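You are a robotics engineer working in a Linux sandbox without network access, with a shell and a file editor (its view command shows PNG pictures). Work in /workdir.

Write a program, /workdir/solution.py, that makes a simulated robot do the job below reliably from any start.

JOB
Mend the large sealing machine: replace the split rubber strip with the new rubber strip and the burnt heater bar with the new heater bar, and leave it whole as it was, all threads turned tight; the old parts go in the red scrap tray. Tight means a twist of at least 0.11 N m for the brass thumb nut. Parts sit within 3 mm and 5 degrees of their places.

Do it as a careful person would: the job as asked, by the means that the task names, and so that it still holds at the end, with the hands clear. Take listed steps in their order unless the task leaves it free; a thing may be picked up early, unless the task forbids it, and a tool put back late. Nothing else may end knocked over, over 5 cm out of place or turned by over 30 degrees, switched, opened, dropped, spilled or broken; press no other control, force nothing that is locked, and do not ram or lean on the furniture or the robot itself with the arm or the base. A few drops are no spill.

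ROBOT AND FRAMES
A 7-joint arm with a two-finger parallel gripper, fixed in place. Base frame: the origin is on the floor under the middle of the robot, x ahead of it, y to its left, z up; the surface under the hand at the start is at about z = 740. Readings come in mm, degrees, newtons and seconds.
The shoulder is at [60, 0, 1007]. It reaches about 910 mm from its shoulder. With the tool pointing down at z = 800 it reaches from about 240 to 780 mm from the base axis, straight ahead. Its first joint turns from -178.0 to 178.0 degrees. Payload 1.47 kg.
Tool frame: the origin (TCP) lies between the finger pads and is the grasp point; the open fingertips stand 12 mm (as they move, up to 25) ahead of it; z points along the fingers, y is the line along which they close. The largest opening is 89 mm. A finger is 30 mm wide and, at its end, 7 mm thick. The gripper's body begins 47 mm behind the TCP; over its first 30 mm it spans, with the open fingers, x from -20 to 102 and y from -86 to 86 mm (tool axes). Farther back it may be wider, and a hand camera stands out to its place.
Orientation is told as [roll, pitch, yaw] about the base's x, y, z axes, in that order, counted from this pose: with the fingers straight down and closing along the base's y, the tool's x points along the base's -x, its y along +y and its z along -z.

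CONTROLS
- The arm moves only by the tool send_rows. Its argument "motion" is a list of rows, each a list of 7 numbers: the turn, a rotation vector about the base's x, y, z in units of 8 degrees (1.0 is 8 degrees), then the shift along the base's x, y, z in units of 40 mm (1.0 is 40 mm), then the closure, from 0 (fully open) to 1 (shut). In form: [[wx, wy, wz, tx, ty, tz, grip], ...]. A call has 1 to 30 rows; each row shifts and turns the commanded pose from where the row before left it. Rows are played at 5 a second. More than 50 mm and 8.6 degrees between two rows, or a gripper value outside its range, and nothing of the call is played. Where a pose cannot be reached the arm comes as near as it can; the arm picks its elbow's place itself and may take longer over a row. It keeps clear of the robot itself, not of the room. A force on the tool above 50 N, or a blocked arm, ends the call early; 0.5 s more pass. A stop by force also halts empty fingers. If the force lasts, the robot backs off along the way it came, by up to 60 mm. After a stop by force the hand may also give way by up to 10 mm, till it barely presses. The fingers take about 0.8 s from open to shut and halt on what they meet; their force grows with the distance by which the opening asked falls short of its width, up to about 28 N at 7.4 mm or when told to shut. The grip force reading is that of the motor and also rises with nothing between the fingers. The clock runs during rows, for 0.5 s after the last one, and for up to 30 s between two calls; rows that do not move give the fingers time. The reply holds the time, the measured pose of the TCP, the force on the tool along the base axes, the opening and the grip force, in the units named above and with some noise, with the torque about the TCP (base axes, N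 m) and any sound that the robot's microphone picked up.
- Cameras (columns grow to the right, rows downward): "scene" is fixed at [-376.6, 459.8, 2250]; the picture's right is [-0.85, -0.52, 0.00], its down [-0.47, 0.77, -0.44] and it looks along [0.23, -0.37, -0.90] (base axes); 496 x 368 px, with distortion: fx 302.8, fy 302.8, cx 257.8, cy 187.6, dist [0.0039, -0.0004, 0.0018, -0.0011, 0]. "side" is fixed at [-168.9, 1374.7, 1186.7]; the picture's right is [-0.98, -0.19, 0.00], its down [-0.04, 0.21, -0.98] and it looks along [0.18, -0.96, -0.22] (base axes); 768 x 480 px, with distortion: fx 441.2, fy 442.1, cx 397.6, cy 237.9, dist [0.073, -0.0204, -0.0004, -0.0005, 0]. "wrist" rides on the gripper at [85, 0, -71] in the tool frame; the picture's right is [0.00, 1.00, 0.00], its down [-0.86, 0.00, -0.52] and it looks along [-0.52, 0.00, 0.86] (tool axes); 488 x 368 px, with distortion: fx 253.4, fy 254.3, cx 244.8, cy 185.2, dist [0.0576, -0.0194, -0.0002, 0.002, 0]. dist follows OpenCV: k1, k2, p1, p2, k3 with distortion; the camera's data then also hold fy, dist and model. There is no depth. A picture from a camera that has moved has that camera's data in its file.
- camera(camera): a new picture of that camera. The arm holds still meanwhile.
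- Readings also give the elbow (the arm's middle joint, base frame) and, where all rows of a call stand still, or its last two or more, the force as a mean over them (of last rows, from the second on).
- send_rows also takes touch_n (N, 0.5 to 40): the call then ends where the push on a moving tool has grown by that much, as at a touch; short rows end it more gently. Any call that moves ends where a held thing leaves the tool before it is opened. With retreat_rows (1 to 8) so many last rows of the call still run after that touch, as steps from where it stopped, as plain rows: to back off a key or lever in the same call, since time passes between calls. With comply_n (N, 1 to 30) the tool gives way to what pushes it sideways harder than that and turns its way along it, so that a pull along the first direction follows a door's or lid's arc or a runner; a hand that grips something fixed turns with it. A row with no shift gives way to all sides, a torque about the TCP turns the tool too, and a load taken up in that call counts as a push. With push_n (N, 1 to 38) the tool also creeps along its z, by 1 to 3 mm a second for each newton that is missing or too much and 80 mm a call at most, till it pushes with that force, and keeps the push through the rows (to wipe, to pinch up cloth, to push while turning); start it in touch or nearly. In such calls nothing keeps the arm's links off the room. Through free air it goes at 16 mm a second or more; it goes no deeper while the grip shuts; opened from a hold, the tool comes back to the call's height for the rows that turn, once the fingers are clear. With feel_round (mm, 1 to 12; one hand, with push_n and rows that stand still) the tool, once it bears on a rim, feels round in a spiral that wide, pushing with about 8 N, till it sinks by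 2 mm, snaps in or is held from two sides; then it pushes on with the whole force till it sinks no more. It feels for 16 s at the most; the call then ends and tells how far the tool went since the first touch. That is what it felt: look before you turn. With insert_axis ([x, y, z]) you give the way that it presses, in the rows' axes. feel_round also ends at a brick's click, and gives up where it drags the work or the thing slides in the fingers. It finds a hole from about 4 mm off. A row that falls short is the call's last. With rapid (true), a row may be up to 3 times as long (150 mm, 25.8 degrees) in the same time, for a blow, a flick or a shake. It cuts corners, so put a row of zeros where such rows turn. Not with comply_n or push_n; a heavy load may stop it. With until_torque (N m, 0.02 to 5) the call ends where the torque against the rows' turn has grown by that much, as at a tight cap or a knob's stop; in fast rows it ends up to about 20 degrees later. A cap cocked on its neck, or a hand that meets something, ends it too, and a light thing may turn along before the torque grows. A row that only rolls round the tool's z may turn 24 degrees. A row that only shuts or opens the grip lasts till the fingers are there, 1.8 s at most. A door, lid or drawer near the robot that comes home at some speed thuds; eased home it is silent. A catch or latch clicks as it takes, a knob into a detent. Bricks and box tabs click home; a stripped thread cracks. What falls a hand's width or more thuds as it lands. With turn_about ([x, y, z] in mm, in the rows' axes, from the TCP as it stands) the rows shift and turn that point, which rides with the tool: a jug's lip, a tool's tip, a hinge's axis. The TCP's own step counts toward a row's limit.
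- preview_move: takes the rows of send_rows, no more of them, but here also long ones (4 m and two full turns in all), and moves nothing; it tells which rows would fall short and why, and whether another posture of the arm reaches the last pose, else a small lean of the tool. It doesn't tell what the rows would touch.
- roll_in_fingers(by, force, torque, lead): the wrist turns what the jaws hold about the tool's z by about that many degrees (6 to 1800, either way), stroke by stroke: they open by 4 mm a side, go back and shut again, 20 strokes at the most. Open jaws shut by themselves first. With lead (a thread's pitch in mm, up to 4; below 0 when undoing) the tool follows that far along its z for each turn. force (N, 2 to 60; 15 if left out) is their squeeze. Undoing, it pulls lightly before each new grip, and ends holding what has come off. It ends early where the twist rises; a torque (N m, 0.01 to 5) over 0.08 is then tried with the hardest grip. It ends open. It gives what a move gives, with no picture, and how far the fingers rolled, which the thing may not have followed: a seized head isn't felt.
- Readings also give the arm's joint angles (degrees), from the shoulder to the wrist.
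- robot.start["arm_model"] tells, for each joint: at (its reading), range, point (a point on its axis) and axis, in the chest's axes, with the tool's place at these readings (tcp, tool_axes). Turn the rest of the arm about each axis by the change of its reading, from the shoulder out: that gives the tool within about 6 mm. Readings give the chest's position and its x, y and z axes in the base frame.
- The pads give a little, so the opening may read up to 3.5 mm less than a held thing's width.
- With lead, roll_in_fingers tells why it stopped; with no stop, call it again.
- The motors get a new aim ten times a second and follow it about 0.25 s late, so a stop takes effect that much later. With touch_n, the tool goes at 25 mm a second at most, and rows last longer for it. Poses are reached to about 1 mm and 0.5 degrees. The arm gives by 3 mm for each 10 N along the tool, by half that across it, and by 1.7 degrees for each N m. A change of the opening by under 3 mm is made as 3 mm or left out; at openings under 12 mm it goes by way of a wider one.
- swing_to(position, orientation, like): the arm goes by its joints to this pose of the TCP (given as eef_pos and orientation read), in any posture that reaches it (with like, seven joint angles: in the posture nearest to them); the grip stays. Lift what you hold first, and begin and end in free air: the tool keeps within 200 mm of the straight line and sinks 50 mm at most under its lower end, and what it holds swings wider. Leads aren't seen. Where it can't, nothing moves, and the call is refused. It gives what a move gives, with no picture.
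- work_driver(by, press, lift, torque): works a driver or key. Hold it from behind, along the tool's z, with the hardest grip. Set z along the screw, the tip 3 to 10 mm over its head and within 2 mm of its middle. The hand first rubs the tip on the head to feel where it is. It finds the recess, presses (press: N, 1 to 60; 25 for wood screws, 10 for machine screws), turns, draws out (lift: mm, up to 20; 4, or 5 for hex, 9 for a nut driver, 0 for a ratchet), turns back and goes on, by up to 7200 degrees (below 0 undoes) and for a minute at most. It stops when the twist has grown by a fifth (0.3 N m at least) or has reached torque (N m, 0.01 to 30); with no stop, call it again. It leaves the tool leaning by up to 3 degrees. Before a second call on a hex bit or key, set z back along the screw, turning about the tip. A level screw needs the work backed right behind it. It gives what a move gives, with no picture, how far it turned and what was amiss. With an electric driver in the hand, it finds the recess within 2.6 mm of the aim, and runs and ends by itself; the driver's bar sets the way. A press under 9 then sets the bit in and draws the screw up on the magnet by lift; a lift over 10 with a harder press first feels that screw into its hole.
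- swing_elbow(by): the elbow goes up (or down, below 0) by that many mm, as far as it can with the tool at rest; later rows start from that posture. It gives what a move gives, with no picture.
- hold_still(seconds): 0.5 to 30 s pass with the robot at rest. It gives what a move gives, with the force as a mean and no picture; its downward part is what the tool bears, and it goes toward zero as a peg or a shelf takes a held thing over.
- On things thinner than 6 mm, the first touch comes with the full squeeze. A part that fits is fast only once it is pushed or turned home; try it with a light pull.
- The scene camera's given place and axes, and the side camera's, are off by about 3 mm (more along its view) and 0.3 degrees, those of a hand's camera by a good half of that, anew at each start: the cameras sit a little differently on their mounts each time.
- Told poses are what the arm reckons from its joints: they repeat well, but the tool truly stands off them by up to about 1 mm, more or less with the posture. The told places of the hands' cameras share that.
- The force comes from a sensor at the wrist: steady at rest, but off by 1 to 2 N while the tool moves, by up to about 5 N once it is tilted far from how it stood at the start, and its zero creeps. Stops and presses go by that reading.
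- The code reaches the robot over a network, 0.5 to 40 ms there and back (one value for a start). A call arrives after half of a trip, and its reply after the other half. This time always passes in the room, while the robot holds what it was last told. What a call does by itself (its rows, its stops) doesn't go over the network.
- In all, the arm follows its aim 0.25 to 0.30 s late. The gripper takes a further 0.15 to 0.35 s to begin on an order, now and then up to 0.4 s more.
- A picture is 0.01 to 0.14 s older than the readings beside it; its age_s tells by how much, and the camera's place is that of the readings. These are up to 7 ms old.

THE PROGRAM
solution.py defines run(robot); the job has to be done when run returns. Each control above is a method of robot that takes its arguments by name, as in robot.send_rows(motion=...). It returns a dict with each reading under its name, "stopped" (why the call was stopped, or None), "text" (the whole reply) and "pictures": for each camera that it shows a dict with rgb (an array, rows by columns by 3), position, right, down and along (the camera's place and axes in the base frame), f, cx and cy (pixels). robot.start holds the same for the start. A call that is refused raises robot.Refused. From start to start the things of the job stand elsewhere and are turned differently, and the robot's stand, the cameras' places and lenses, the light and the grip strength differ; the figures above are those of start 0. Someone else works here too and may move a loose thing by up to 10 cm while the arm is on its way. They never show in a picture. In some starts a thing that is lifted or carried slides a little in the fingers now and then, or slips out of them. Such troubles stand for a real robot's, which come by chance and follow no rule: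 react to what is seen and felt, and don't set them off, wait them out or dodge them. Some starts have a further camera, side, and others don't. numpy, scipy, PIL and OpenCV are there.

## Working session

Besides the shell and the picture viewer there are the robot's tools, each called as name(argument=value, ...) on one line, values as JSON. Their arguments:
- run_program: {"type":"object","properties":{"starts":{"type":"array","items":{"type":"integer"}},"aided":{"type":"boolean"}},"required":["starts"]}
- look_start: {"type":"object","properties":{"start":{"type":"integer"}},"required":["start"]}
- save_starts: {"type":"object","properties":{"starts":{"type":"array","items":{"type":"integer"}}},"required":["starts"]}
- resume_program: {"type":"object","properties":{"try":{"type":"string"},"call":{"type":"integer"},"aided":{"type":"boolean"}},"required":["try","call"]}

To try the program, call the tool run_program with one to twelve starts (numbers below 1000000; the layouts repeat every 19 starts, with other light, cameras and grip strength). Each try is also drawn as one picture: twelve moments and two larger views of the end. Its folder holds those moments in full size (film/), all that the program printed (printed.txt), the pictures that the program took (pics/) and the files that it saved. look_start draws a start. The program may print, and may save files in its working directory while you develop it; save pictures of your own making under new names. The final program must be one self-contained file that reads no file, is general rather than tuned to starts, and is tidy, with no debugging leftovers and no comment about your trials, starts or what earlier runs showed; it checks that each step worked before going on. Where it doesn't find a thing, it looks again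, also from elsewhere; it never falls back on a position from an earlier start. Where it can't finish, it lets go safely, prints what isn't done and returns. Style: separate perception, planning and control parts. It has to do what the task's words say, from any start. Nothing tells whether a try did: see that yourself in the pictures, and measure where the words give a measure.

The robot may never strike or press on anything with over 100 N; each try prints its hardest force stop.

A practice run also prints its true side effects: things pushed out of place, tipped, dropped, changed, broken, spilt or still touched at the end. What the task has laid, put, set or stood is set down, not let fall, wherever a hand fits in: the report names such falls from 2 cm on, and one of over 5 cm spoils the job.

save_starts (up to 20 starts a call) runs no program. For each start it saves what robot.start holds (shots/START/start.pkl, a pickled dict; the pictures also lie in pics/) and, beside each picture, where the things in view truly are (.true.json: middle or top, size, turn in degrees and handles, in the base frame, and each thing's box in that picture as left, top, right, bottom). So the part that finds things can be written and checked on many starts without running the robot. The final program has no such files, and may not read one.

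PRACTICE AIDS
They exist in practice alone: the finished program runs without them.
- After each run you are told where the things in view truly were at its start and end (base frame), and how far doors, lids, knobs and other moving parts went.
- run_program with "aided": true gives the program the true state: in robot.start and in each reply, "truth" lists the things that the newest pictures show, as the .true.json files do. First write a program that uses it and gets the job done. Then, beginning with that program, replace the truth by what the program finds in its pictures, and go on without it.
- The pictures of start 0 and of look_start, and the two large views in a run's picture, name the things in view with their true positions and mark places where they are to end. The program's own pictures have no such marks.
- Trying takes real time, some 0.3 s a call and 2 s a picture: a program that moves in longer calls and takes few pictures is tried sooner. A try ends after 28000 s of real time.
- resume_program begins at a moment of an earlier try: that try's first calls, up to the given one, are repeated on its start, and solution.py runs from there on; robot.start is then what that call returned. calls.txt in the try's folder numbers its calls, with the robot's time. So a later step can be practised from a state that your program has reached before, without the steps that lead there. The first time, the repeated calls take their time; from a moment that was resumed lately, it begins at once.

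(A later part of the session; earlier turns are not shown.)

View /workdir/start0/pics/000_side.png

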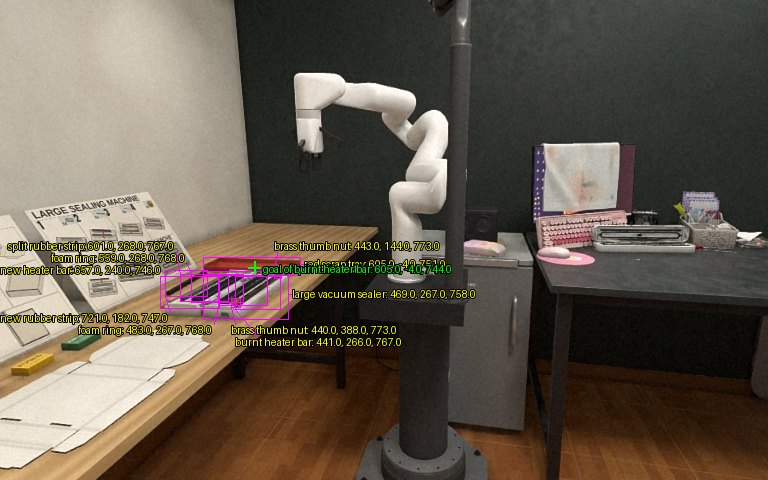

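```bash
cd /workdir && cat dev/P.py dev/ds.py dev/t4.py dev/tr.py dev/tile.py dev/crop.py; ls runs; ls runs/016_start21/d; python dev/tr.py | head -60
```

```text
import sys; sys.path.insert(0,'/workdir/dev')
exec(''.join(open(f'/workdir/src/{n}.py').read() for n in('a_head','b_things','c_perception')))
from ds import load,runs
def mk(e,mount): return View(e['pic'],Pose(e['pos'],e['R']),e['width'],mount)
def draw(v,F=None,sc=2,extra=None):
    im=(255*(v.rgb[:,:,::-1]/255)**.7).astype(np.uint8).copy(); im[v.clear==0]=im[v.clear==0]//2+np.uint8([60,0,0])
    im=cv2.resize(im,None,fx=sc,fy=sc,interpolation=cv2.INTER_CUBIC)
    for f in (F if isinstance(F,list) else [F]):
      if f:
        for e in f.edges:
            if e.view is v:
                q=v.project(f.pose.place(e.points)); m=e.misses(f.pose)
                for p,ok,d in zip(q,e.found,m): cv2.circle(im,tuple(int(x) for x in((p+.5)*sc-.5).round()),1 if sc>2 else 0,(0,255,0) if ok and abs(d)<.5 else (0,255,255) if ok and abs(d)<1 else (0,0,255),-1)
    return im
def sheet(ims,cols,out='/workdir/dev/a.png'):
    ims=list(ims)
    while len(ims)%cols: ims.append(np.zeros_like(ims[0]))
    cv2.imwrite(out,np.vstack([np.hstack(ims[i:i+cols]) for i in range(0,len(ims),cols)]))
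np.set_printoptions(precision=2,suppress=True,linewidth=200)
import json,glob,cv2,numpy as np
from scipy.spatial.transform import Rotation
def load(run):
    L=json.load(open(run+'/data.json'))
    for e in L:
        p={k:(np.array(v) if isinstance(v,list) else v) for k,v in e['cam'].items()}
        p['rgb']=cv2.imread(run+'/'+e['file'])[:,:,::-1].copy(); e['pic']=p
        e['R']=Rotation.from_euler('xyz',e['o'],degrees=True).as_matrix()@np.diag([-1.,1,-1]); e['pos']=np.array(e['pos'])
    return L
runs=sorted(r[:-10] for r in glob.glob('/workdir/runs/*/data.json'))
def proj(p,P):
    A=np.array([p['right'],p['down'],p['along']]); X=(np.atleast_2d(P)-p['position'])@A.T
    K=np.array([[p['f'],0,p['cx']],[0,p['fy'],p['cy']],[0,0,1]])
    return cv2.projectPoints(X,np.zeros(3),np.zeros(3),K,p['dist'])[0][:,0]
def U(y): return np.array([np.cos(np.radians(y)),np.sin(np.radians(y)),0])
from P import *
import pickle
ims=[]; R={}; cal={}
def stat(F,name,key):
    for e in F.edges:
        m=e.misses(F.pose); P=F.pose.place(e.points); mm=m*(e.view.camera.local(P)[:,2])/253
        for p,x,ok,a in zip(e.points,mm,e.found,e.across):
            if ok and abs(x)<3: R.setdefault((name,'across' if a else 'along',key(p)),[]).append(x)
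for r in runs:
    L=load(r); mount=np.zeros(6); T=L[5]['truth']; t=T['large vacuum sealer'][0]
    g=Pose.flat(at(np.array(t['centre'])-28*unit(t['yaw']+90),740),t['yaw'])
    V=[mk(e,mount) for e in L if e['tag'] in('nut','mhigh')]; sh=machine_shape((1,-1))
    F=fit(sh,V,g,np.array([5,5,0,.3,.5,3.]),10,True)
    g=replace(F.pose,origin=at(F.pose.origin,740+152*abs(F.pose.axes[2,0]))); F=fit(sh,V,g,np.array([5,5,0,.3,.5,3.]),4,True)
    cal[r]=(mount.copy(),F.pose.origin,F.pose.axes); s=r[-2:]+' '+str(mount)
    for pre,n,sh,z in(('hea','new heater bar',NEW_BAR,746.5),('rub','new rubber strip',NEW_STRIP,747)):
        E=[e for e in L if e['tag'] in(pre+'high',pre+'end',pre+'hover')]
        t=E[-1]['truth'][n][0]; E=[e for e in E if e['truth'][n][0]['centre']==t['centre']]; V=[mk(e,mount) for e in E]
        roll=90 if t['tilt']>45 else 0
        g=Pose.flat(at(t['centre'],745.5 if roll else z),t['yaw'],roll); F=fit(sh,V,g,np.array([5,0,5,0,3,0.]) if roll else np.array([5,5,0,0,0,3.]),10)
        s+=f" | {pre} {F.pose.origin[:2]-g.origin[:2]} {F.along:.2f} {F.across:.2f} {F.error:.2f}"; stat(F,pre,lambda p:(abs(p[0])>107,round(p[2]/3)))
        if r[-2:] in('23','25'): ims.append(draw(V[-1],F,2)[:,338:638])
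        for e in [e for e in L if e['tag']==pre+'held']:
            v=mk(e,mount); g=Pose.flat([-52 if pre=='hea' else -30,0,22.5+(1.5 if roll else 0)],0,180+roll).carried(v.tool); f=fit(sh,[v],g,np.array([4,.3,2,0,1,.3]) if not roll else np.array([4,2,.3,0,.3,1]),10)
            s+=f" {f.pose.within(v.tool).origin}{f.along:.1f},{f.across:.1f}"; stat(f,pre+'held',lambda p:(abs(p[0])>107,round(p[2]/3)))
        if r[-2:] in('23','25'): ims.append(draw(v,f,2)[:,338:638])
    V=[mk(e,mount) for e in L if e['tag']=='tray']; t=T['red scrap tray'][0]; g=Pose.flat(at(t['centre'],740),t['yaw']+90); F=fit(TRAY,V,g,np.array([5,5,0,0,0,3.]),10); stat(F,'tray',lambda p:0)
    print(s,'tray',F.pose.origin[:2]-g.origin[:2])
for k in sorted(R,key=str):
    if len(R[k])>60: print(k,len(R[k]),np.percentile(R[k],[25,50,75]))
sheet(ims,8); pickle.dump(cal,open('cal.pkl','wb'))
import json,pickle,numpy as np
for i in range(19):
    T={}
    for c in ['scene','wrist','side']:
        for t in json.load(open(f'shots/{i}/pics/000_{c}.true.json'))['things']:
            k=(t['name'],tuple(t.get('centre',t.get('top',[0]))))
            T[k]=t
    d=pickle.load(open(f'shots/{i}/start.pkl','rb'))
    print('---',i,d['eef_pos'],d['joint angles'],d['chest position'][2], d['pictures']['wrist']['f'])
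    s=''
    for k,t in sorted(T.items()):
        n=t['name']
        if n in('scrap','foam ring','split rubber strip'):continue
        if 'size' not in t: print(t); continue
        s+=f" {n.split()[0]}-{n.split()[-1]}({k[1][0]:.0f},{k[1][1]:.0f},{k[1][2]:.0f}|{t['yaw']:.0f})"
    print(s)
import sys,cv2,numpy as np
# usage: tile.py out cols scale rot files...
out,cols,sc,rot=sys.argv[1],int(sys.argv[2]),float(sys.argv[3]),int(sys.argv[4])
ims=[]
for f in sys.argv[5:]:
    im=cv2.imread(f)
    if rot: im=cv2.rotate(im,cv2.ROTATE_180)
    im=cv2.resize(im,None,fx=sc,fy=sc,interpolation=cv2.INTER_CUBIC)
    if ims: im=cv2.resize(im,ims[0].shape[1::-1])
    cv2.putText(im,f.split('/')[-1][:-4],(5,15),0,0.5,(0,255,0),1)
    ims.append(im)
while len(ims)%cols: ims.append(np.zeros_like(ims[0]))
cv2.imwrite(out,np.vstack([np.hstack(ims[i:i+cols]) for i in range(0,len(ims),cols)]))
import sys,cv2,numpy as np
# crop.py out cols scale x0 y0 x1 y1 gamma files
out,cols,sc=sys.argv[1],int(sys.argv[2]),float(sys.argv[3]); x0,y0,x1,y1=map(int,sys.argv[4:8]); g=float(sys.argv[8])
ims=[]
for f in sys.argv[9:]:
    im=cv2.imread(f)[y0:y1,x0:x1]
    im=(255*(im/255.)**g).astype(np.uint8)
    im=cv2.resize(im,None,fx=sc,fy=sc,interpolation=cv2.INTER_CUBIC)
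    cv2.putText(im,f.split('/')[-1][:-4],(5,15),0,0.5,(0,255,0),1)
    ims.append(im)
while len(ims)%cols: ims.append(np.zeros_like(ims[0]))
cv2.imwrite(out,np.vstack([np.hstack(ims[i:i+cols]) for i in range(0,len(ims),cols)]))
002_start2
003_start2
004_start2
004_start6
005_start6
006_start6
007_start6
008_start6
009_start6
009_start9
010_start6
011_start6
012_start6
013_start2
014_start2
015_start12
015_start13
015_start4
015_start6
016_start19
016_start20
016_start21
016_start22
016_start23
016_start24
016_start25
016_start26
016_start27
016_start28
00_survey.png
01_survey.png
02_survey.png
03_survey.png
04_survey.png
05_mhigh.png
06_nut.png
07_nut.png
08_nut.png
09_nut.png
10_nut.png
11_nut.png
12_heahigh.png
13_heaend.png
14_heahigh.png
15_heaend.png
16_heahover.png
17_heaheld.png
18_heaheld.png
19_heaheld.png
20_rubhigh.png
21_rubend.png
22_rubhigh.png
23_rubend.png
24_rubhover.png
25_rubheld.png
26_rubheld.png
27_rubheld.png
28_tray.png
29_tray.png
--- 0 [372.2, 7.5, 1093.5] [70.3, -50.9, -40.7, 122.9, -30.8, 98.7, -143.2] 1006.9 253.4
 brass-nut(440,388,773|-89) brass-nut(443,144,773|-89) burnt-bar(441,266,767|-89) large-sealer(469,267,758|-89) new-bar(657,240,746|-92) new-strip(721,182,747|-84) red-tray(605,-4,751|-88)
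--- 1 [474.5, 56.6, 1055.6] [89.2, -35.5, -62.1, 113.1, -30.9, 86.0, -145.3] 1007.1 253.4
{'name': 'large sealer lid', 'centre': [614.0, 243.0, 752.0], 'moves': 'turns', 'axis': [0.16, 0.99, 0.0], 'pivot': [563.0, 251.0, 774.0], 'now': 180.0, 'shut_open': [0.0, 180.0], 'box': [118, 264, 224, 299]}
 brass-nut(464,144,773|-99) brass-nut(504,385,773|-99) burnt-bar(484,264,767|-99) large-sealer(512,260,758|-99) new-bar(708,288,746|-94) new-strip(758,258,747|-90) red-tray(606,-38,751|-95)
--- 2 [364.5, 143.1, 1014.0] [63.5, -33.1, -30.9, 134.7, -16.9, 75.1, -138.7] 1006.9 253.4
{'name': 'large sealer lid', 'centre': [436.0, 222.0, 752.0], 'moves': 'turns', 'axis': [0.07, 1.0, 0.0], 'pivot': [385.0, 225.0, 774.0], 'now': 180.0, 'shut_open': [0.0, 180.0], 'box': [151, 250, 251, 312]}
{'name': 'white card box lid flap', 'centre': [413.0, 419.0, 741.0], 'handles': [[413.0, 412.0, 741.0]], 'moves': 'turns', 'axis': [-1.0, 0.0, 0.0], 'pivot': [413.0, 434.0, 741.0], 'now': 0.0, 'shut_open': [90.0, 0.0], 'box': [135, 314, 192, 328]}
{'name': 'white card box right lid wing', 'centre': [322.0, 498.0, 741.0], 'handles': [[314.0, 490.0, 741.0]], 'moves': 'turns', 'axis': [0.0, 1.0, 0.0], 'pivot': [336.0, 500.0, 741.0], 'now': 0.0, 'shut_open': [90.0, 0.0], 'box': [152, 330, 197, 362]}
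 brass-nut(296,109,773|-94) brass-nut(314,353,773|-94) burnt-bar(305,231,767|-94) large-sealer(333,229,758|-94) leaflet-leaflet(749,158,873|-87) new-bar(593,154,746|-89) new-strip(534,214,745|-84) red-tray(443,-98,751|-80)
--- 3 [224.0, 411.4, 1021.4] [66.4, -6.8, 1.9, 115.4, 0.2, 71.3, -111.9] 1007.0 253.4
{'name': 'white card box right lid wing', 'centre': [472.0, 598.0, 741.0], 'handles': [[464.0, 590.0, 741.0]], 'moves': 'turns', 'axis': [0.0, 1.0, 0.0], 'pivot': [486.0, 600.0, 741.0], 'now': 0.0, 'shut_open': [90.0, 0.0], 'box': [123, 331, 171, 362]}
 brass-nut(441,209,773|-96) brass-nut(468,452,773|-96) burnt-bar(454,330,767|-96) large-sealer(482,327,758|-96) new-bar(574,105,746|175) new-strip(764,300,745|-107)
--- 4 [415.4, 175.8, 1024.3] [72.7, -21.4, -39.9, 123.4, -14.2, 73.8, -141.2] 1007.1 253.4
{'name': 'large sealer lid', 'centre': [536.0, 282.0, 752.0], 'moves': 'turns', 'axis': [0.05, 1.0, 0.0], 'pivot': [485.0, 284.0, 774.0], 'now': 180.0, 'shut_open': [0.0, 180.0], 'box': [94, 256, 201, 302]}
{'name': 'white card box lid flap', 'centre': [513.0, 469.0, 741.0], 'handles': [[513.0, 462.0, 741.0]], 'moves': 'turns', 'axis': [-1.0, 0.0, 0.0], 'pivot': [513.0, 484.0, 741.0], 'now': 0.0, 'shut_open': [90.0, 0.0], 'box': [76, 298, 111, 314]}
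 brass-nut(399,166,773|-93) brass-nut(410,410,773|-93) burnt-bar(405,288,767|-93) large-sealer(433,287,758|-93) new-bar(650,238,746|-84) new-strip(696,205,747|-88) red-tray(536,-91,751|-80)
--- 5 [378.8, 17.8, 1060.3] [77.7, -56.1, -45.3, 127.1, -36.4, 97.5, -137.1] 1007.1 253.4
{'name': 'large sealer lid', 'centre': [553.0, 290.0, 752.0], 'moves': 'turns', 'axis': [0.19, 0.98, 0.0], 'pivot': [503.0, 299.0, 774.0], 'now': 180.0, 'shut_open': [0.0, 180.0], 'box': [113, 265, 225, 310]}
 brass-nut(401,195,773|-101) brass-nut(448,435,773|-101) burnt-bar(424,315,767|-101) large-sealer(452,309,758|-101) new-bar(648,287,746|-93) new-strip(694,305,747|-89) red-tray(547,-11,751|-95)
--- 6 [459.9, -50.7, 1060.8] [-93.6, -45.8, 59.7, 113.9, 38.2, 92.8, 138.5] 1006.9 253.4
{'name': 'large sealer lid', 'centre': [525.0, 239.0, 752.0], 'moves': 'turns', 'axis': [0.14, 0.99, 0.0], 'pivot': [474.0, 246.0, 774.0], 'now': 180.0, 'shut_open': [0.0, 180.0], 'box': [191, 269, 286, 322]}
 brass-nut(378,137,773|-98) brass-nut(412,379,773|-98) burnt-bar(395,258,767|-98) large-sealer(423,254,758|-98) new-bar(606,170,746|-89) new-strip(666,177,747|-94) red-tray(514,-85,751|-100)
--- 7 [211.5, 329.0, 1008.3] [66.0, -22.3, -0.6, 132.1, -0.3, 70.1, -114.2] 1006.8 253.4
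 brass-nut(438,148,773|-96) brass-nut(461,391,773|-96) burnt-bar(450,269,767|-96) large-sealer(478,267,758|-96) new-bar(689,298,746|-102) new-strip(750,258,747|-91)
--- 8 [437.4, 44.5, 1062.3] [83.0, -42.3, -53.7, 118.4, -33.1, 89.9, -142.0] 1007.1 253.4
 brass-nut(434,245,774|-90) brass-nut(434,489,776|-90) burnt-bar(434,368,769|-90) large-sealer(462,368,759|-90) new-bar(515,88,746|8) new-strip(699,285,747|-92) red-tray(548,-24,751|-90)
--- 9 [375.1, -112.4, 1080.0] [-92.5, -50.1, 45.4, 122.2, 33.4, 96.4, 125.0] 1007.1 253.4
 brass-nut(498,40,773|-93) brass-nut(510,284,773|-93) burnt-bar(504,162,767|-93) large-sealer(532,161,758|-93) new-bar(714,176,746|-90) new-strip(766,184,747|-96) red-tray(586,-140,751|-79)
--- 10 [420.1, 311.5, 1081.8] [40.6, -0.4, 0.3, 98.6, 0.0, 81.9, -139.1] 1007.1 253.4
{'name': 'large sealer lid', 'centre': [534.0, 233.0, 752.0], 'moves': 'turns', 'axis': [0.07, 1.0, 0.0], 'pivot': [483.0, 237.0, 774.0], 'now': 180.0, 'shut_open': [0.0, 180.0], 'box': [155, 262, 241, 325]}
{'name': 'white card box left lid wing', 'centre': [554.0, 548.0, 741.0], 'handles': [[562.0, 540.0, 741.0]], 'moves': 'turns', 'axis': [0.0, -1.0, 0.0], 'pivot': [540.0, 550.0, 741.0], 'now': 0.0, 'shut_open': [90.0, 0.0], 'box': [131, 347, 163, 379]}
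{'name': 'white card box lid', 'centre': [463.0, 550.0, 741.0], 'moves': 'turns', 'axis': [-1.0, 0.0, 0.0], 'pivot': [463.0, 617.0, 741.0], 'now': 0.0, 'shut_open': [90.0, 0.0], 'box': [140, 344, 241, 379]}
{'name': 'white card box lid flap', 'centre': [463.0, 469.0, 741.0], 'handles': [[463.0, 462.0, 741.0]], 'moves': 'turns', 'axis': [-1.0, 0.0, 0.0], 'pivot': [463.0, 484.0, 741.0], 'now': 0.0, 'shut_open': [90.0, 0.0], 'box': [168, 337, 239, 344]}
{'name': 'white card box right lid wing', 'centre': [372.0, 548.0, 741.0], 'handles': [[364.0, 540.0, 741.0]], 'moves': 'turns', 'axis': [0.0, 1.0, 0.0], 'pivot': [386.0, 550.0, 741.0], 'now': 0.0, 'shut_open': [90.0, 0.0], 'box': [226, 346, 254, 377]}
 brass-nut(394,122,773|-94) brass-nut(412,365,773|-94) burnt-bar(403,243,767|-94) large-sealer(431,241,758|-94) new-bar(608,210,746|-93) new-strip(648,215,747|-90)
--- 11 [353.0, 113.4, 1055.6] [66.5, -40.2, -32.2, 130.8, -20.2, 85.1, -137.4] 1006.8 253.4
{'name': 'large sealer lid', 'centre': [535.0, 350.0, 753.0], 'moves': 'turns', 'axis': [0.08, 1.0, 0.0], 'pivot': [484.0, 354.0, 775.0], 'now': 180.0, 'shut_open': [0.0, 180.0], 'box': [97, 255, 200, 314]}
 brass-nut(394,239,774|-95) brass-nut(414,483,775|-95) burnt-bar(404,361,768|-95) large-sealer(432,359,759|-95) new-bar(515,132,746|173) new-strip(665,286,747|-113) red-tray(564,6,751|-103)
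--- 12 [496.1, 11.7, 1035.1] [88.8, -36.0, -68.3, 112.6, -33.3, 83.6, -150.7] 1007.0 253.4
{'name': 'large sealer lid', 'centre': [500.0, 281.0, 752.0], 'moves': 'turns', 'axis': [0.07, 1.0, 0.0], 'pivot': [449.0, 284.0, 774.0], 'now': 180.0, 'shut_open': [0.0, 180.0], 'box': [97, 250, 202, 288]}
 brass-nut(361,168,773|-94) brass-nut(377,411,773|-94) burnt-bar(369,290,767|-94) large-sealer(397,288,758|-94) leaflet-leaflet(853,178,873|-82) new-bar(603,245,746|-95) new-strip(649,279,747|-87) red-tray(500,-32,751|-91)
--- 13 [458.4, -65.9, 991.9] [-97.8, -52.7, 65.0, 123.1, 46.2, 87.2, 131.7] 1007.0 253.4
{'name': 'large sealer lid', 'centre': [500.0, 256.0, 752.0], 'moves': 'turns', 'axis': [-0.04, 1.0, 0.0], 'pivot': [448.0, 254.0, 774.0], 'now': 180.0, 'shut_open': [0.0, 180.0], 'box': [189, 246, 268, 314]}
 brass-nut(364,373,773|-88) brass-nut(373,129,773|-88) burnt-bar(368,251,767|-88) large-sealer(396,252,758|-88) new-bar(604,238,746|-90) new-strip(654,297,747|-91) red-tray(484,-22,751|-98)
--- 14 [398.7, 235.1, 1046.3] [46.3, -13.2, -10.3, 117.6, -2.5, 75.5, -143.1] 1007.0 253.4
{'name': 'large sealer lid', 'centre': [391.0, 399.0, 752.0], 'moves': 'turns', 'axis': [-0.6, 0.8, 0.0], 'pivot': [350.0, 369.0, 774.0], 'now': 180.0, 'shut_open': [0.0, 180.0], 'box': [206, 245, 292, 326]}
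 brass-nut(213,418,773|-53) brass-nut(359,223,773|-53) burnt-bar(286,321,767|-53) large-sealer(309,337,758|-53) new-bar(445,481,746|-46) new-strip(452,553,745|145) red-tray(607,182,751|-35)
--- 15 [344.4, 157.2, 1040.2] [58.6, -33.4, -22.8, 132.6, -12.7, 78.8, -138.3] 1007.0 253.4
{'name': 'large sealer lid', 'centre': [582.0, 320.0, 752.0], 'moves': 'turns', 'axis': [0.07, 1.0, 0.0], 'pivot': [531.0, 324.0, 774.0], 'now': 180.0, 'shut_open': [0.0, 180.0], 'box': [121, 252, 227, 313]}
 brass-nut(442,208,773|-94) brass-nut(460,452,773|-94) burnt-bar(451,330,767|-94) large-sealer(479,328,758|-94) new-bar(653,265,746|-90) new-strip(748,264,745|95) red-tray(603,-13,751|-111)
--- 16 [460.4, -48.5, 1060.2] [-93.0, -45.6, 59.7, 114.1, 38.1, 92.5, 139.1] 1007.0 253.4
 brass-nut(447,241,774|-90) brass-nut(448,485,776|-90) burnt-bar(448,364,769|-90) large-sealer(476,363,759|-90) new-bar(691,334,746|-104) new-strip(495,130,745|23) red-tray(569,-24,751|-81)
--- 17 [384.2, -75.9, 1087.6] [-88.8, -51.7, 45.4, 120.7, 34.5, 99.1, 129.6] 1007.0 253.4
 brass-nut(439,84,773|-93) brass-nut(452,328,773|-93) burnt-bar(446,206,767|-93) large-sealer(474,204,758|-93) new-bar(672,250,746|-80) new-strip(736,209,747|-95) red-tray(592,-59,751|-95)
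--- 18 [356.2, 259.2, 1089.6] [43.5, -16.3, -1.9, 113.7, -0.5, 82.7, -138.4] 1007.0 253.4
{'name': 'large sealer lid', 'centre': [318.0, 490.0, 752.0], 'moves': 'turns', 'axis': [-0.6, 0.8, 0.0], 'pivot': [277.0, 459.0, 774.0], 'now': 180.0, 'shut_open': [0.0, 180.0], 'box': [160, 266, 263, 325]}
 brass-nut(140,508,773|-53) brass-nut(287,313,773|-53) burnt-bar(214,410,767|-53) large-sealer(236,427,758|-53) new-bar(416,508,746|-45) new-strip(422,589,745|-45) red-tray(566,238,751|-48)
```

```bash
cd /workdir && R=runs/016_start21/d; python dev/tile.py dev/a.png 4 1 0 $R/00_survey.png $R/01_survey.png $R/02_survey.png $R/03_survey.png $R/05_mhigh.png $R/06_nut.png $R/07_nut.png $R/08_nut.png $R/14_heahigh.png $R/15_heaend.png $R/16_heahover.png $R/18_heaheld.png $R/22_rubhigh.png $R/23_rubend.png $R/24_rubhover.png $R/27_rubheld.png
```

```text
(no output)
```

View /workdir/dev/a.png

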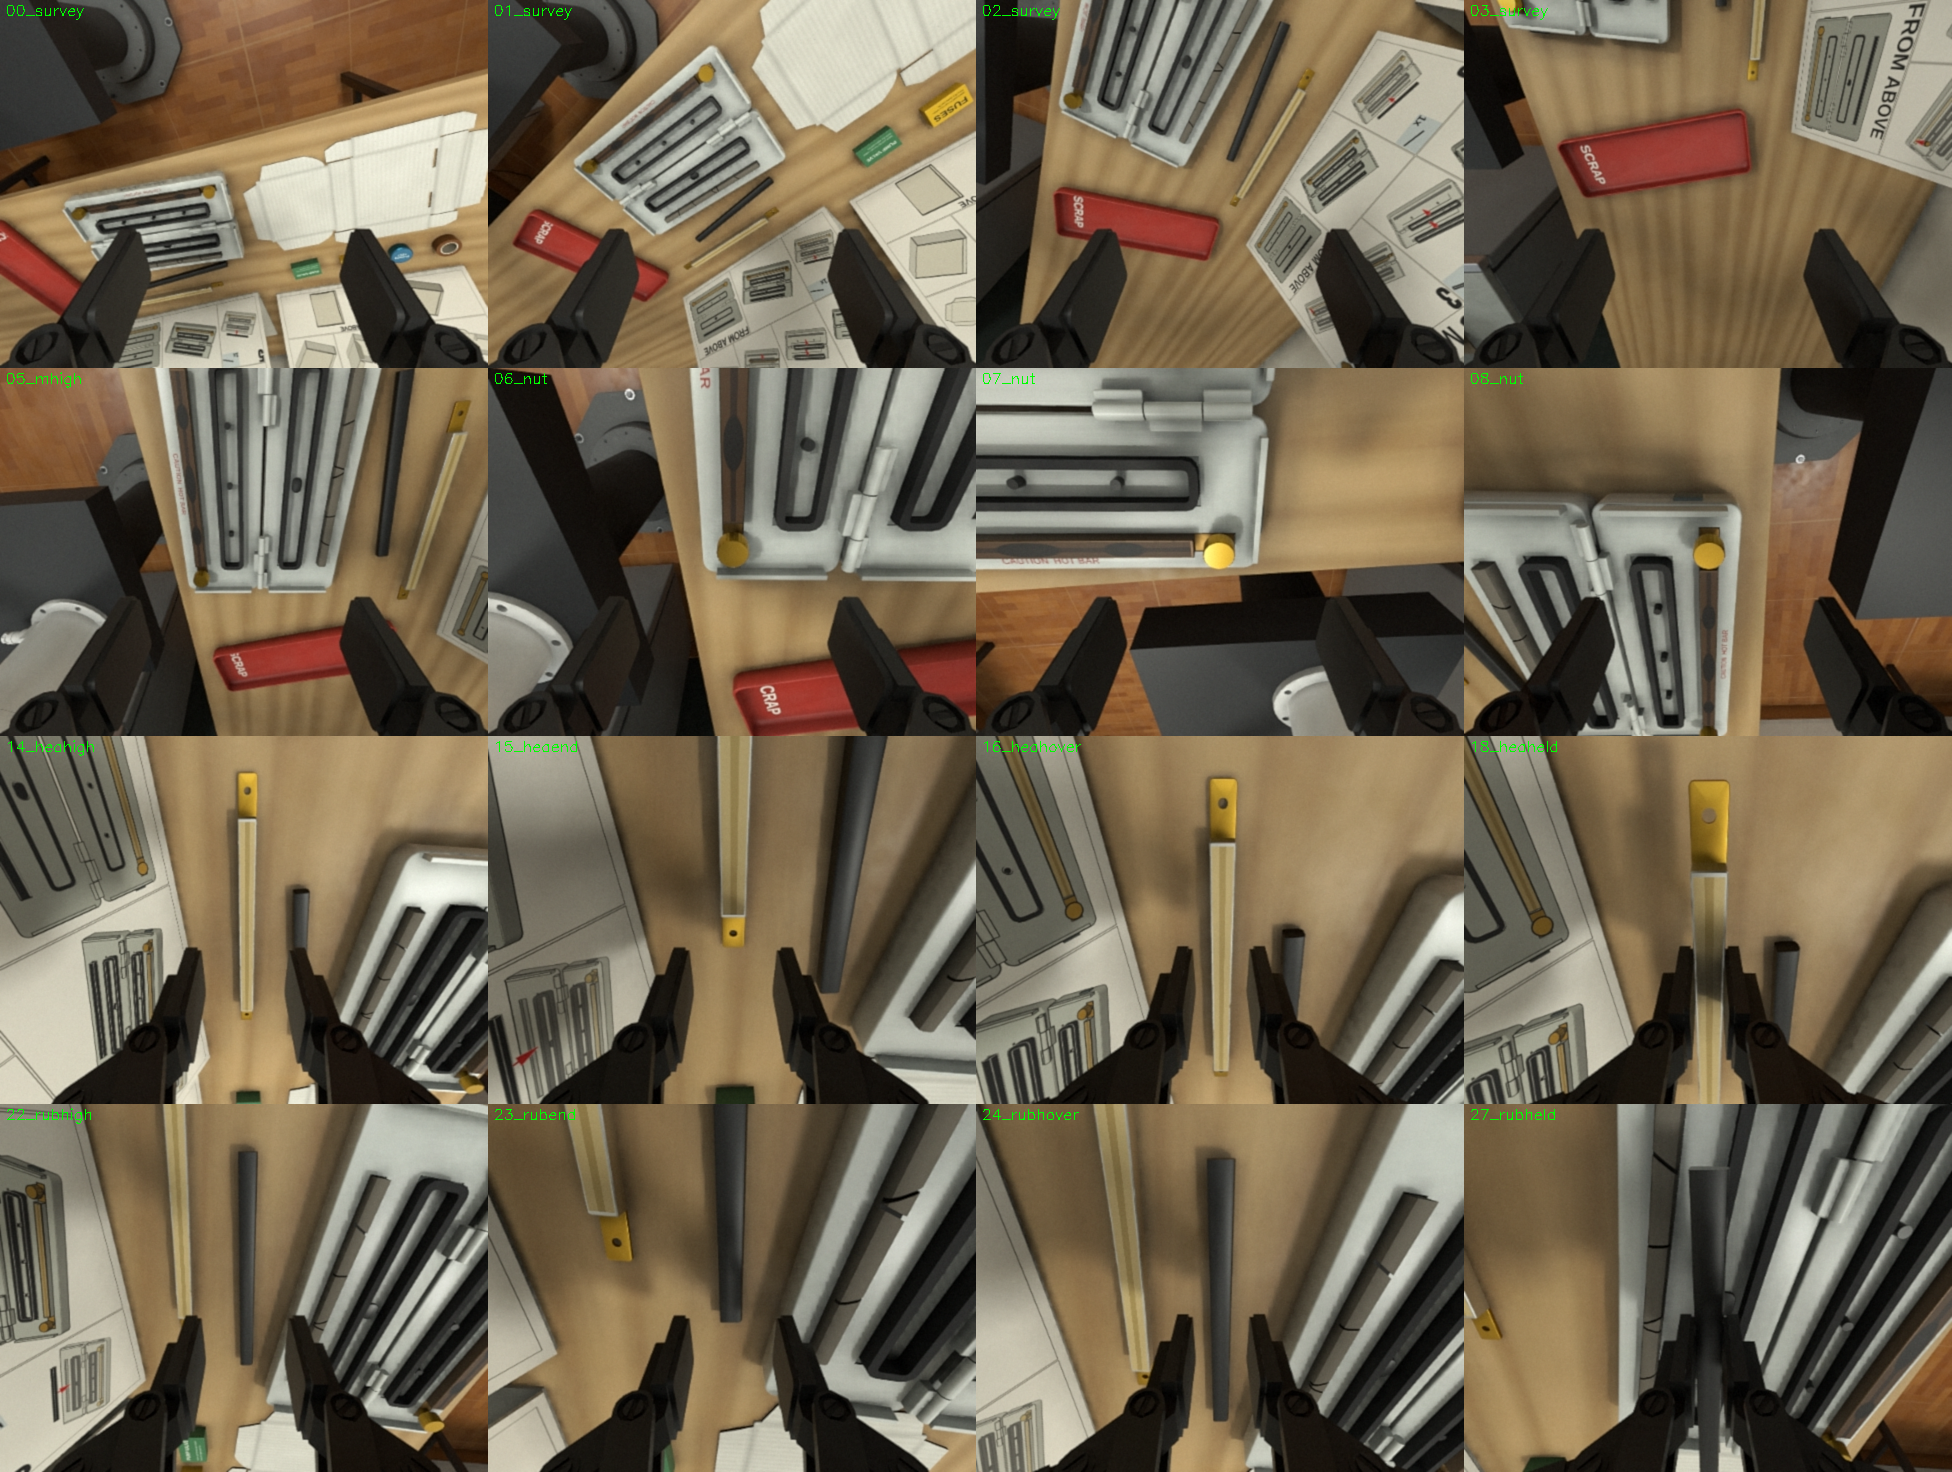

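```bash
cd /workdir && cat dev/lib0.py; ls runs/015_start6 runs/014_start2 runs/013_start2; cat runs/015_start6/printed.txt | cut -c1-220 | head -70
```

```text
import numpy as np, pickle
from scipy.spatial.transform import Rotation as Rot
R0=np.diag([-1.,1,-1])
def rmat(o): return Rot.from_euler('xyz',o,degrees=True).as_matrix()@R0
class A:
    def __init__(s,robot):
        s.r=robot; s.last=robot.start; s.g=1-robot.start['width']/88.8 if robot.start['width']<88 else 0; s.n=0
    @property
    def p(s): return np.array(s.last['eef_pos'],float)
    @property
    def R(s): return rmat(s.last['orientation'])
    def show(s,tag=''):
        l=s.last
        print(tag,'t',l['clock'],'p',l['eef_pos'],'o',l['orientation'],'F',l['wrist_force'],'T',l['ft_torque'],'w',l['width'],'gf',l['grip_force'],'q',l['joint angles'],'stop',l['stopped'],{k:v for k,v in l.items() if k not in('clock','eef_pos','orientation','wrist_force','ft_torque','width','grip_force','joint angles','stopped','text','pictures','elbow','chest position','chest axes','truth','arm_model')})
    def rows(s,rows,tag='',**k):
        s.last=s.r.send_rows(motion=[[float(x) for x in r] for r in rows],**k); s.show(tag); return s.last
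    def go(s,p,o=None,step=40,g=None,tag='go',settle=1,**k):
        if g is not None: s.g=g
        R=s.R if o is None else rmat(o)
        d=np.array(p,float)-s.p
        w=Rot.from_matrix(R@s.R.T).as_rotvec(degrees=True)
        n=max(1,int(np.ceil(max(np.linalg.norm(d)/step,np.linalg.norm(w)/8))))
        rows=[list(w/8/n)+list(d/40/n)+[s.g]]*n+[[0]*6+[s.g]]*settle
        for i in range(0,len(rows),30): 
            s.rows(rows[i:i+30],tag,**k)
            if s.last['stopped']: break
        return s.last
    def grip(s,w,tag='grip'):
        s.g=float(np.clip(1-w/88.8,0,1)); return s.rows([[0]*6+[s.g]]*3,tag)
    def pic(s,name,cam='wrist'):
        r=s.r.camera(camera=cam)
        pickle.dump(r,open(f'{name}.pkl','wb'))
        return r
def truth(r,name):
    return [t for t in r.get('truth',[]) if t['name']==name]
def orient(R):
    return list(Rot.from_matrix(R@R0).as_euler('xyz',degrees=True))
def tool(yaw,tilt=0,roll=0):
    return orient(rmat([0,0,yaw])@Rot.from_euler('yx',[tilt,roll],degrees=True).as_matrix())
def _show(s,tag=''):
    l=s.last
    ex={k:v for k,v in l.items() if k not in('clock','eef_pos','orientation','wrist_force','ft_torque','width','grip_force','joint angles','stopped','text','pictures','elbow','chest position','chest axes','truth','arm_model',"joints allow a turn about the tool's z of")}
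    print(tag,l['clock'],'p',l['eef_pos'],'o',l['orientation'],'F',l['wrist_force'],'T',l['ft_torque'],'w',l['width'],'gf',l['grip_force'],'q',[round(x) for x in l['joint angles']],l['stopped'] or '',ex or '')
A.show=_show
def _swing(s,p,yaw):
    az=np.degrees(np.arctan2(p[1],p[0]-60)); q7=(az-yaw)%360-180
    s.last=s.r.swing_to(position=[float(x) for x in p],orientation=[0,0,float(yaw)],like=[float(az),0,0,100,0,80,float(q7)]); s.show('swing')
A.swing=_swing
def frame(T):
    n=[np.array(t['centre']) for t in truth(T,'brass thumb nut')]
    n.sort(key=lambda p:p[1]); u=n[0]-n[1]; u[2]=0; u/=np.linalg.norm(u)
    yaw=np.degrees(np.arctan2(u[1],u[0])); v=np.array([-u[1],u[0],0]); c=(n[0]+n[1])/2; c[2]=0
    return c,u,v,yaw
def Z(p,z): return np.array([p[0],p[1],z],float)
def _touch(s,dz,n=3,step=2,tag='touch',**k):
    m=int(np.ceil(abs(dz)/step))
    return s.rows([[0,0,0,0,0,dz/m/40,s.g]]*m,tag,touch_n=n,**k)
A.touch=_touch
def _still(s,tag='still'):
    s.last=s.r.hold_still(seconds=0.6); s.show(tag)
A.still=_still
import builtins
_log=open('log.txt','w')
def print(*a,**k):
    builtins.print(*a,**k,file=_log); _log.flush()
def _show(s,tag=''):
    l=s.last
    ex={k:v for k,v in l.items() if k not in('clock','eef_pos','orientation','wrist_force','ft_torque','width','grip_force','joint angles','stopped','text','pictures','elbow','chest position','chest axes','truth','arm_model',"joints allow a turn about the tool's z of",'mean force') and not k.startswith('stopped')}
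    f=lambda v:' '.join('%g'%x for x in v)
    tr=''
    for nm in getattr(s,'watch',[]):
        for t in truth(l,nm):
            tr+=' | '+(f"{f(t['centre'])} y{t['yaw']:g} t{t['tilt']} {f(t['foot_top_z'])}" if 'yaw' in t else f"lid {t['now']}")
    print(tag,l['clock'],'p',f(l['eef_pos']),'o',f(l['orientation']),'F',f(l.get('mean force',l['wrist_force'])),'T',f(l['ft_torque']),'w',l['width'],l['grip_force'],(l['stopped'] or '')[:40],ex or '',tr)
A.show=_show
def _fine(s,p,o,n=3,tag='fine'):
    for i in range(n):
        s.go(p,o,step=20,tag=tag,settle=1)
A.fine=_fine
runs/013_start2:
calls.txt
film
film.png
log.txt
pics
printed.txt
solution.py

runs/014_start2:
calls.txt
film
film.png
log.txt
pics
printed.txt
solution.py

runs/015_start6:
calls.txt
film
film.png
log.txt
pics
printed.txt
solution.py
```

```bash
cd /workdir && cat runs/015_start6/solution.py; cut -c1-200 runs/015_start6/log.txt | head -60; cat runs/014_start2/solution.py
```

```text
import sys; sys.path.insert(0,'/workdir/dev')
import numpy as np, os, time
from lib0 import *
def run(robot):
    K=int(os.getcwd().split('start')[-1])
    a=A(robot)
    c,u,v,yaw=frame(robot.start)
    a.swing([520,250,1000],-90); robot.camera(camera='wrist'); a.still()
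    c,u,v,yaw=frame(a.last) if len(truth(a.last,'brass thumb nut'))==2 else (c,u,v,yaw)
    N=truth(a.last,'new rubber strip')[0]
    T=truth(robot.start,'red scrap tray') or truth(a.last,'red scrap tray')
    T=T[0]
    g=np.array(truth(a.last,'split rubber strip')[0]['centre']); g=c+v*160
    s=g
    a.go(Z(s,830),[0,0,yaw],g=1-24/88.8,settle=3); robot.camera(camera='wrist'); a.go(Z(s,800)); a.touch(-14,n=2,step=1.5)
    a.watch=['split rubber strip','large sealer lid']
    a.grip(0)
    for i in range(10):
        r=a.rows([[*(v*2/8),0,0,0,1]],'pitch',turn_about=[float(x) for x in u*15+[0,0,-25]])
        if 'heard' in r: break
    a.grip(24); a.go(Z(s,793),[0,0,yaw]); a.touch(-6,n=2,step=1.5); a.go(a.p+[0,0,1]); a.grip(0)
    a.rows([[0,0,0,0,0,3/40,1]]*10,'lift')
    tc=np.array(T['centre']); ty=T['yaw']-90
    lv=np.array([np.cos(np.radians(T['yaw'])),np.sin(np.radians(T['yaw'])),0])
    a.go(Z(tc+lv*20,825),[0,0,ty]); a.go(Z(tc+lv*20,780)); a.touch(-20,n=2); a.grip(24); a.go(a.p+[0,0,70])
    a.watch=['new rubber strip','large sealer lid']
    n=np.array(N['centre']); ny=(N['yaw']+180)%180-180
    a.go(Z(n,830),[0,0,ny]); robot.camera(camera='wrist'); a.go(Z(n,772.5)); a.grip(0); a.go(Z(n,815)); a.go(Z(g,815),[0,0,yaw]); robot.camera(camera='wrist')
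    a.go(Z(g,803),[0,0,yaw]); a.go(Z(g,803),[0,0,yaw]); robot.camera(camera='wrist')
    a.touch(-16,n=2,step=1)
    for i in range(14):
        r=a.rows([[0,0,0,0,0,-1/40,1]]*1+[[0]*6+[1]],'press')
        if r['wrist_force'][2]>25: break
    robot.camera(camera='wrist')
    a.grip(24); a.go(Z(g,815)); a.grip(0); robot.camera(camera='wrist'); a.still()
swing 4.7 p 520.4 249.7 999.7 o -0.1 -0.1 -90.2 F 0.1 0.2 0 T -0.02 0 0 w 88.7 0.0   
still 5.9 p 520.1 250.2 1000.2 o -0.1 0 -90.3 F 0.12 0.14 -0.26 T 0 -0.01 0 w 88.7 0.1   
go 8.1 p 553.4 235.4 829.9 o 0.1 0.3 -97.8 F 0.51 0.08 -0.28 T 0.01 0.06 0 w 23.9 0.0   
go 9.1 p 553.3 235.2 799.7 o 0.1 0.2 -97.8 F 0.3 -0.1 0.3 T 0.02 0.06 0 w 23.9 0.0   
touch 11.7 p 554 235.5 789 o 0 0.2 -97.8 F -0.2 -0.3 0.7 T 0.02 0.01 0 w 23.9 0.0 stopped in row 10: the force on the tool  
grip 13.9 p 553.4 235.5 788.9 o -0.1 0.2 -97.8 F -0.47 -0.11 0.46 T 0.02 0.08 -0.03 w 11.2 27.7    | 554 235 767 y-98 t0 760 774 | lid 180.0
pitch 14.7 p 553.5 235 791 o 0.4 1.8 -97.9 F 0.2 -0.5 2.4 T -0.18 0.1 0.01 w 10.8 27.8  {'heard': 'pop'}  | 554 235 769 y-98 t1 760 778 | lid 180.0
grip 16.5 p 553.5 234.6 789.5 o 0.1 2.1 -97.9 F 0.01 -0.19 1.36 T -0.02 -0.01 0 w 23.9 0.0    | 554 235 768 y-98 t0 761 775 | lid 180.0
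go 17.5 p 553.8 235.3 793.2 o 0.1 -0.2 -97.9 F 0.2 -0.3 0.3 T 0.03 0.02 0 w 23.9 0.1    | 554 235 768 y-98 t0 761 775 | lid 180.0
touch 19.0 p 553.2 236.4 789.1 o 0.1 -0.2 -97.9 F 0.3 0.2 0.8 T -0.03 0.04 0 w 23.9 0.0 stopped in row 4: the force on the tool    | 554 235 768 y-98 t0 761 775 | lid 180.0
go 20.0 p 553.1 236.4 790 o 0.1 -0.2 -97.9 F 0.2 0 0.4 T 0 0.03 0 w 23.9 0.0    | 554 235 768 y-98 t0 761 775 | lid 180.0
grip 21.6 p 553.1 236.3 790 o 0.1 -0.2 -97.9 F 0.14 0.04 0.42 T -0.01 0.03 0 w 10.8 27.8    | 553 236 768 y-98 t0 761 775 | lid 180.0
lift 24.1 p 552.9 235.9 819.9 o 0.1 -0.2 -97.9 F 0.3 0.1 -0.2 T -0.02 0.04 0 w 10.8 27.8    | 553 235 798 y-98 t0 791 805 | lid 180.0
go 27.3 p 511 -104.6 825.4 o -0.3 0.2 170 F 0 0.2 0.1 T -0.03 0 0.01 w 10.8 28.1    | 511 -105 803 y170 t1 796 811 | lid 180.0
go 28.5 p 510 -105 779 o -0.2 0.2 170.1 F 0.4 -0.1 0.1 T 0.01 0.06 -0.01 w 10.8 27.9    | 510 -105 757 y170 t1 750 765 | lid 180.0
touch 30.1 p 511 -104.9 773.3 o -0.3 0.1 170.1 F 0.1 0.2 0.1 T -0.02 0.03 0 w 10.8 28.0 stopped in row 5: the force on the tool    | 511 -105 751 y170 t0 744 759 | lid 180.0
grip 31.6 p 511 -104.9 773.3 o -0.2 0.2 170.1 F 0.38 0.03 0.29 T 0 0.05 0 w 23.9 0.1    | 511 -105 751 y170 t0 744 758 | lid 180.0
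go 32.8 p 510.8 -104.6 843.9 o -0.2 0.2 170.1 F 0.3 0 0.5 T 0.01 0.05 0 w 23.9 0.0    | 511 -105 751 y170 t0 744 758 | lid 180.0
go 36.0 p 665.4 177.3 828.7 o 0.1 0 -94.1 F 0.1 0.2 0.2 T -0.02 0.01 0 w 23.9 0.1    | 666 177 747 y-94 t0 740 754 | lid 180.0
go 37.3 p 665.9 176.6 772.7 o 0.1 0.1 -94.2 F 0.6 -0.1 0.4 T 0.02 0.1 0 w 23.9 0.0    | 666 177 747 y-94 t0 740 754 | lid 180.0
grip 38.9 p 665.9 176.6 772.6 o 0.1 0.1 -94.2 F 0.53 -0.17 0.3 T -0.01 0.07 0 w 10.8 27.9    | 666 177 747 y-94 t0 740 754 | lid 180.0
go 40.0 p 665.9 177.3 815.4 o 0.1 0.1 -94.2 F 0.6 0.1 -0.1 T -0.02 0.08 0 w 10.8 28.2    | 666 178 790 y-94 t0 783 797 | lid 180.0
go 41.6 p 554 235.2 814.6 o -0.1 -0.3 -97.9 F 0.4 0.1 0.4 T -0.01 0.06 0 w 10.8 27.7    | 554 236 789 y-98 t1 781 797 | lid 180.0
go 42.7 p 554 235.7 803.5 o 0.3 0 -97.9 F 0.4 0.3 0.3 T -0.04 0.05 0 w 10.8 28.0    | 554 236 778 y-98 t0 771 785 | lid 180.0
go 43.7 p 553 236.3 802 o -0.1 0.4 -98 F 0.4 0 0.1 T -0.01 0.07 0 w 10.8 28.1    | 553 237 777 y-98 t1 769 784 | lid 180.0
touch 46.1 p 552.6 235.5 795.8 o -0.1 0.4 -97.9 F 0.9 -1 0.2 T 0 0.07 0.06 w 10.8 27.8 stopped in row 9: the force on the tool    | 553 236 770 y-98 t1 763 778 | lid 180.0
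press 47.1 p 553 235.1 794.6 o 0 0.3 -98 F 1.5 -1.6 0.2 T -0.06 0.05 -0.01 w 10.8 27.7    | 553 236 769 y-98 t0 762 777 | lid 180.0
press 48.1 p 553 235.4 794.1 o 0.1 0.3 -98 F 1.9 -2.2 0.5 T -0.07 0.02 -0.02 w 10.8 27.8    | 553 236 769 y-98 t0 761 776 | lid 180.0
press 49.1 p 553 235.5 793.9 o 0.2 0.2 -98 F 1.5 -2.4 1.7 T -0.12 0.01 -0.02 w 10.8 28.2    | 553 236 768 y-98 t0 761 776 | lid 180.0
press 50.1 p 553.1 235.6 793.6 o 0.2 0.1 -98 F 0.6 -2.8 3.2 T -0.18 -0.02 -0.01 w 10.8 28.0    | 554 236 768 y-98 t0 761 775 | lid 180.0
press 51.0 p 553.3 235.4 793.5 o 0.2 0.1 -98 F 0.4 -2.7 3.8 T -0.2 0.02 -0.01 w 10.8 27.2    | 554 236 768 y-98 t0 761 775 | lid 180.0
press 52.0 p 553.6 235.4 793.3 o 0.1 0.1 -98 F -0.6 -3.5 5.9 T -0.17 0.07 -0.01 w 10.8 28.4    | 554 236 768 y-98 t0 761 775 | lid 180.0
press 53.0 p 553.8 235.4 793.2 o 0.1 0.1 -98 F -1.4 -3.6 7.5 T -0.22 0.11 -0.01 w 10.8 28.1    | 554 236 768 y-98 t0 761 775 | lid 180.0
press 54.0 p 553.8 235.4 793.2 o 0.1 0.1 -98 F -2.3 -4.3 9.5 T -0.19 0.13 -0.02 w 10.8 27.9    | 554 236 768 y-98 t0 761 775 | lid 180.0
press 55.0 p 553.9 235.4 793.1 o 0.1 0.1 -98 F -3.3 -4.6 11.4 T -0.22 0.14 -0.02 w 10.8 27.9    | 554 236 768 y-98 t0 761 775 | lid 180.0
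press 56.0 p 553.8 235.3 792.9 o 0.2 0.2 -98 F -2.6 -4.2 12.2 T -0.17 0.15 -0.01 w 10.8 27.7    | 554 236 767 y-98 t0 760 775 | lid 180.0
press 57.0 p 553.4 234.8 792.2 o 0 0.1 -98 F -6.1 -6.4 14.9 T -0.21 0.18 0.01 w 10.8 28.0  {'heard': 'snap'}  | 554 235 767 y-98 t0 760 774 | lid 180.0
press 58.0 p 553.4 234.8 792.2 o 0 0.1 -98 F -5.4 -5.5 15.3 T -0.23 0.22 0 w 10.8 28.1    | 554 235 767 y-98 t0 760 774 | lid 180.0
press 59.0 p 553.4 234.8 792.2 o 0 0.2 -98 F -6.4 -6.1 17.2 T -0.22 0.22 0 w 10.8 28.1    | 554 235 767 y-98 t0 760 774 | lid 180.0
press 60.0 p 553.4 234.8 792.2 o 0 0.2 -98 F -7.2 -6.7 19 T -0.21 0.27 0 w 10.8 28.2    | 554 235 767 y-98 t0 760 774 | lid 180.0
grip 62.4 p 553.3 234.8 792.5 o 0.1 0.1 -98 F 0.31 -0.24 0.71 T 0.01 0.02 0 w 23.9 0.0    | 554 235 767 y-98 t0 760 774 | lid 180.0
go 63.4 p 552.4 237 804.1 o 0.1 0.1 -98 F 0.3 0.1 0.7 T -0.03 0.03 0 w 23.9 0.1    | 554 235 767 y-98 t0 760 774 | lid 180.0
grip 65.2 p 552.5 237 804.1 o 0.1 0.1 -98 F 0.43 0.21 0.5 T -0.06 0.04 0 w 0.0 22.5    | 554 235 767 y-98 t0 760 774 | lid 180.0
still 66.4 p 552.5 237 804.1 o 0.1 0.1 -98 F 0.4 0.18 0.46 T -0.03 0.06 0 w 0.0 22.0    | 554 235 767 y-98 t0 760 774 | lid 180.0
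import sys; sys.path.insert(0,'/workdir/dev')
import numpy as np, os, time
from lib0 import *
def run(robot):
    a=A(robot); a.watch=['new rubber strip']
    a.swing([440,-50,950],-260)
    robot.camera(camera='wrist'); a.still('up')
    T=truth(a.last,'red scrap tray')[0]; tc=np.array(T['centre']); ty=T['yaw']-180
    lu=np.array([np.cos(np.radians(T['yaw']+90)),np.sin(np.radians(T['yaw']+90)),0])
    spot=tc+lu*70
    a.grip(20)
    for roll in (60,66):
        o=tool(ty,0,roll); R=rmat(o)
        a.go(Z(spot,800)-R[:,2]*25,o,tag='lean')
        a.touch(-56,n=2,step=2); print('tip',a.p+a.R[:,2]*25)
        robot.camera(camera='wrist'); robot.camera(camera='side')
        a.go(a.p+[0,0,40],tag='up')
    a.go(Z(spot,880),[0,0,ty])
    a.swing([500,220,900],-84)
    robot.camera(camera='wrist'); a.still('up')
    t=truth(a.last,'new rubber strip')[0]; y=(t['yaw']+180)%180-180; c=np.array(t['centre'])
    a.go(Z(c,800),[0,0,y],g=1-30/88.8,settle=3,tag='up'); a.go(Z(c,768),tag='low'); a.grip(0); a.go(a.p+[0,0,60],tag='lift')
    a.go(Z((spot+c)/2,830),[0,0,(ty+y)/2]); a.go(Z(spot,830),[0,0,ty])
    o=tool(ty,0,62); R=rmat(o)
    a.go(Z(spot,780)-R[:,2]*22,o,tag='lean')
    a.touch(-20,n=1.5,step=1); print('tip',a.p+a.R[:,2]*25)
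    robot.camera(camera='wrist'); robot.camera(camera='side')
    a.grip(19); robot.camera(camera='wrist'); a.still()
    for i in range(3):
        a.rows([[0,0,0,*(-lu*2/40),a.g]]*3,'back'); robot.camera(camera='wrist'); a.still()
    a.go(a.p+[0,0,50]); a.go(Z(spot,830),[0,0,ty]); robot.camera(camera='wrist'); a.still()
```

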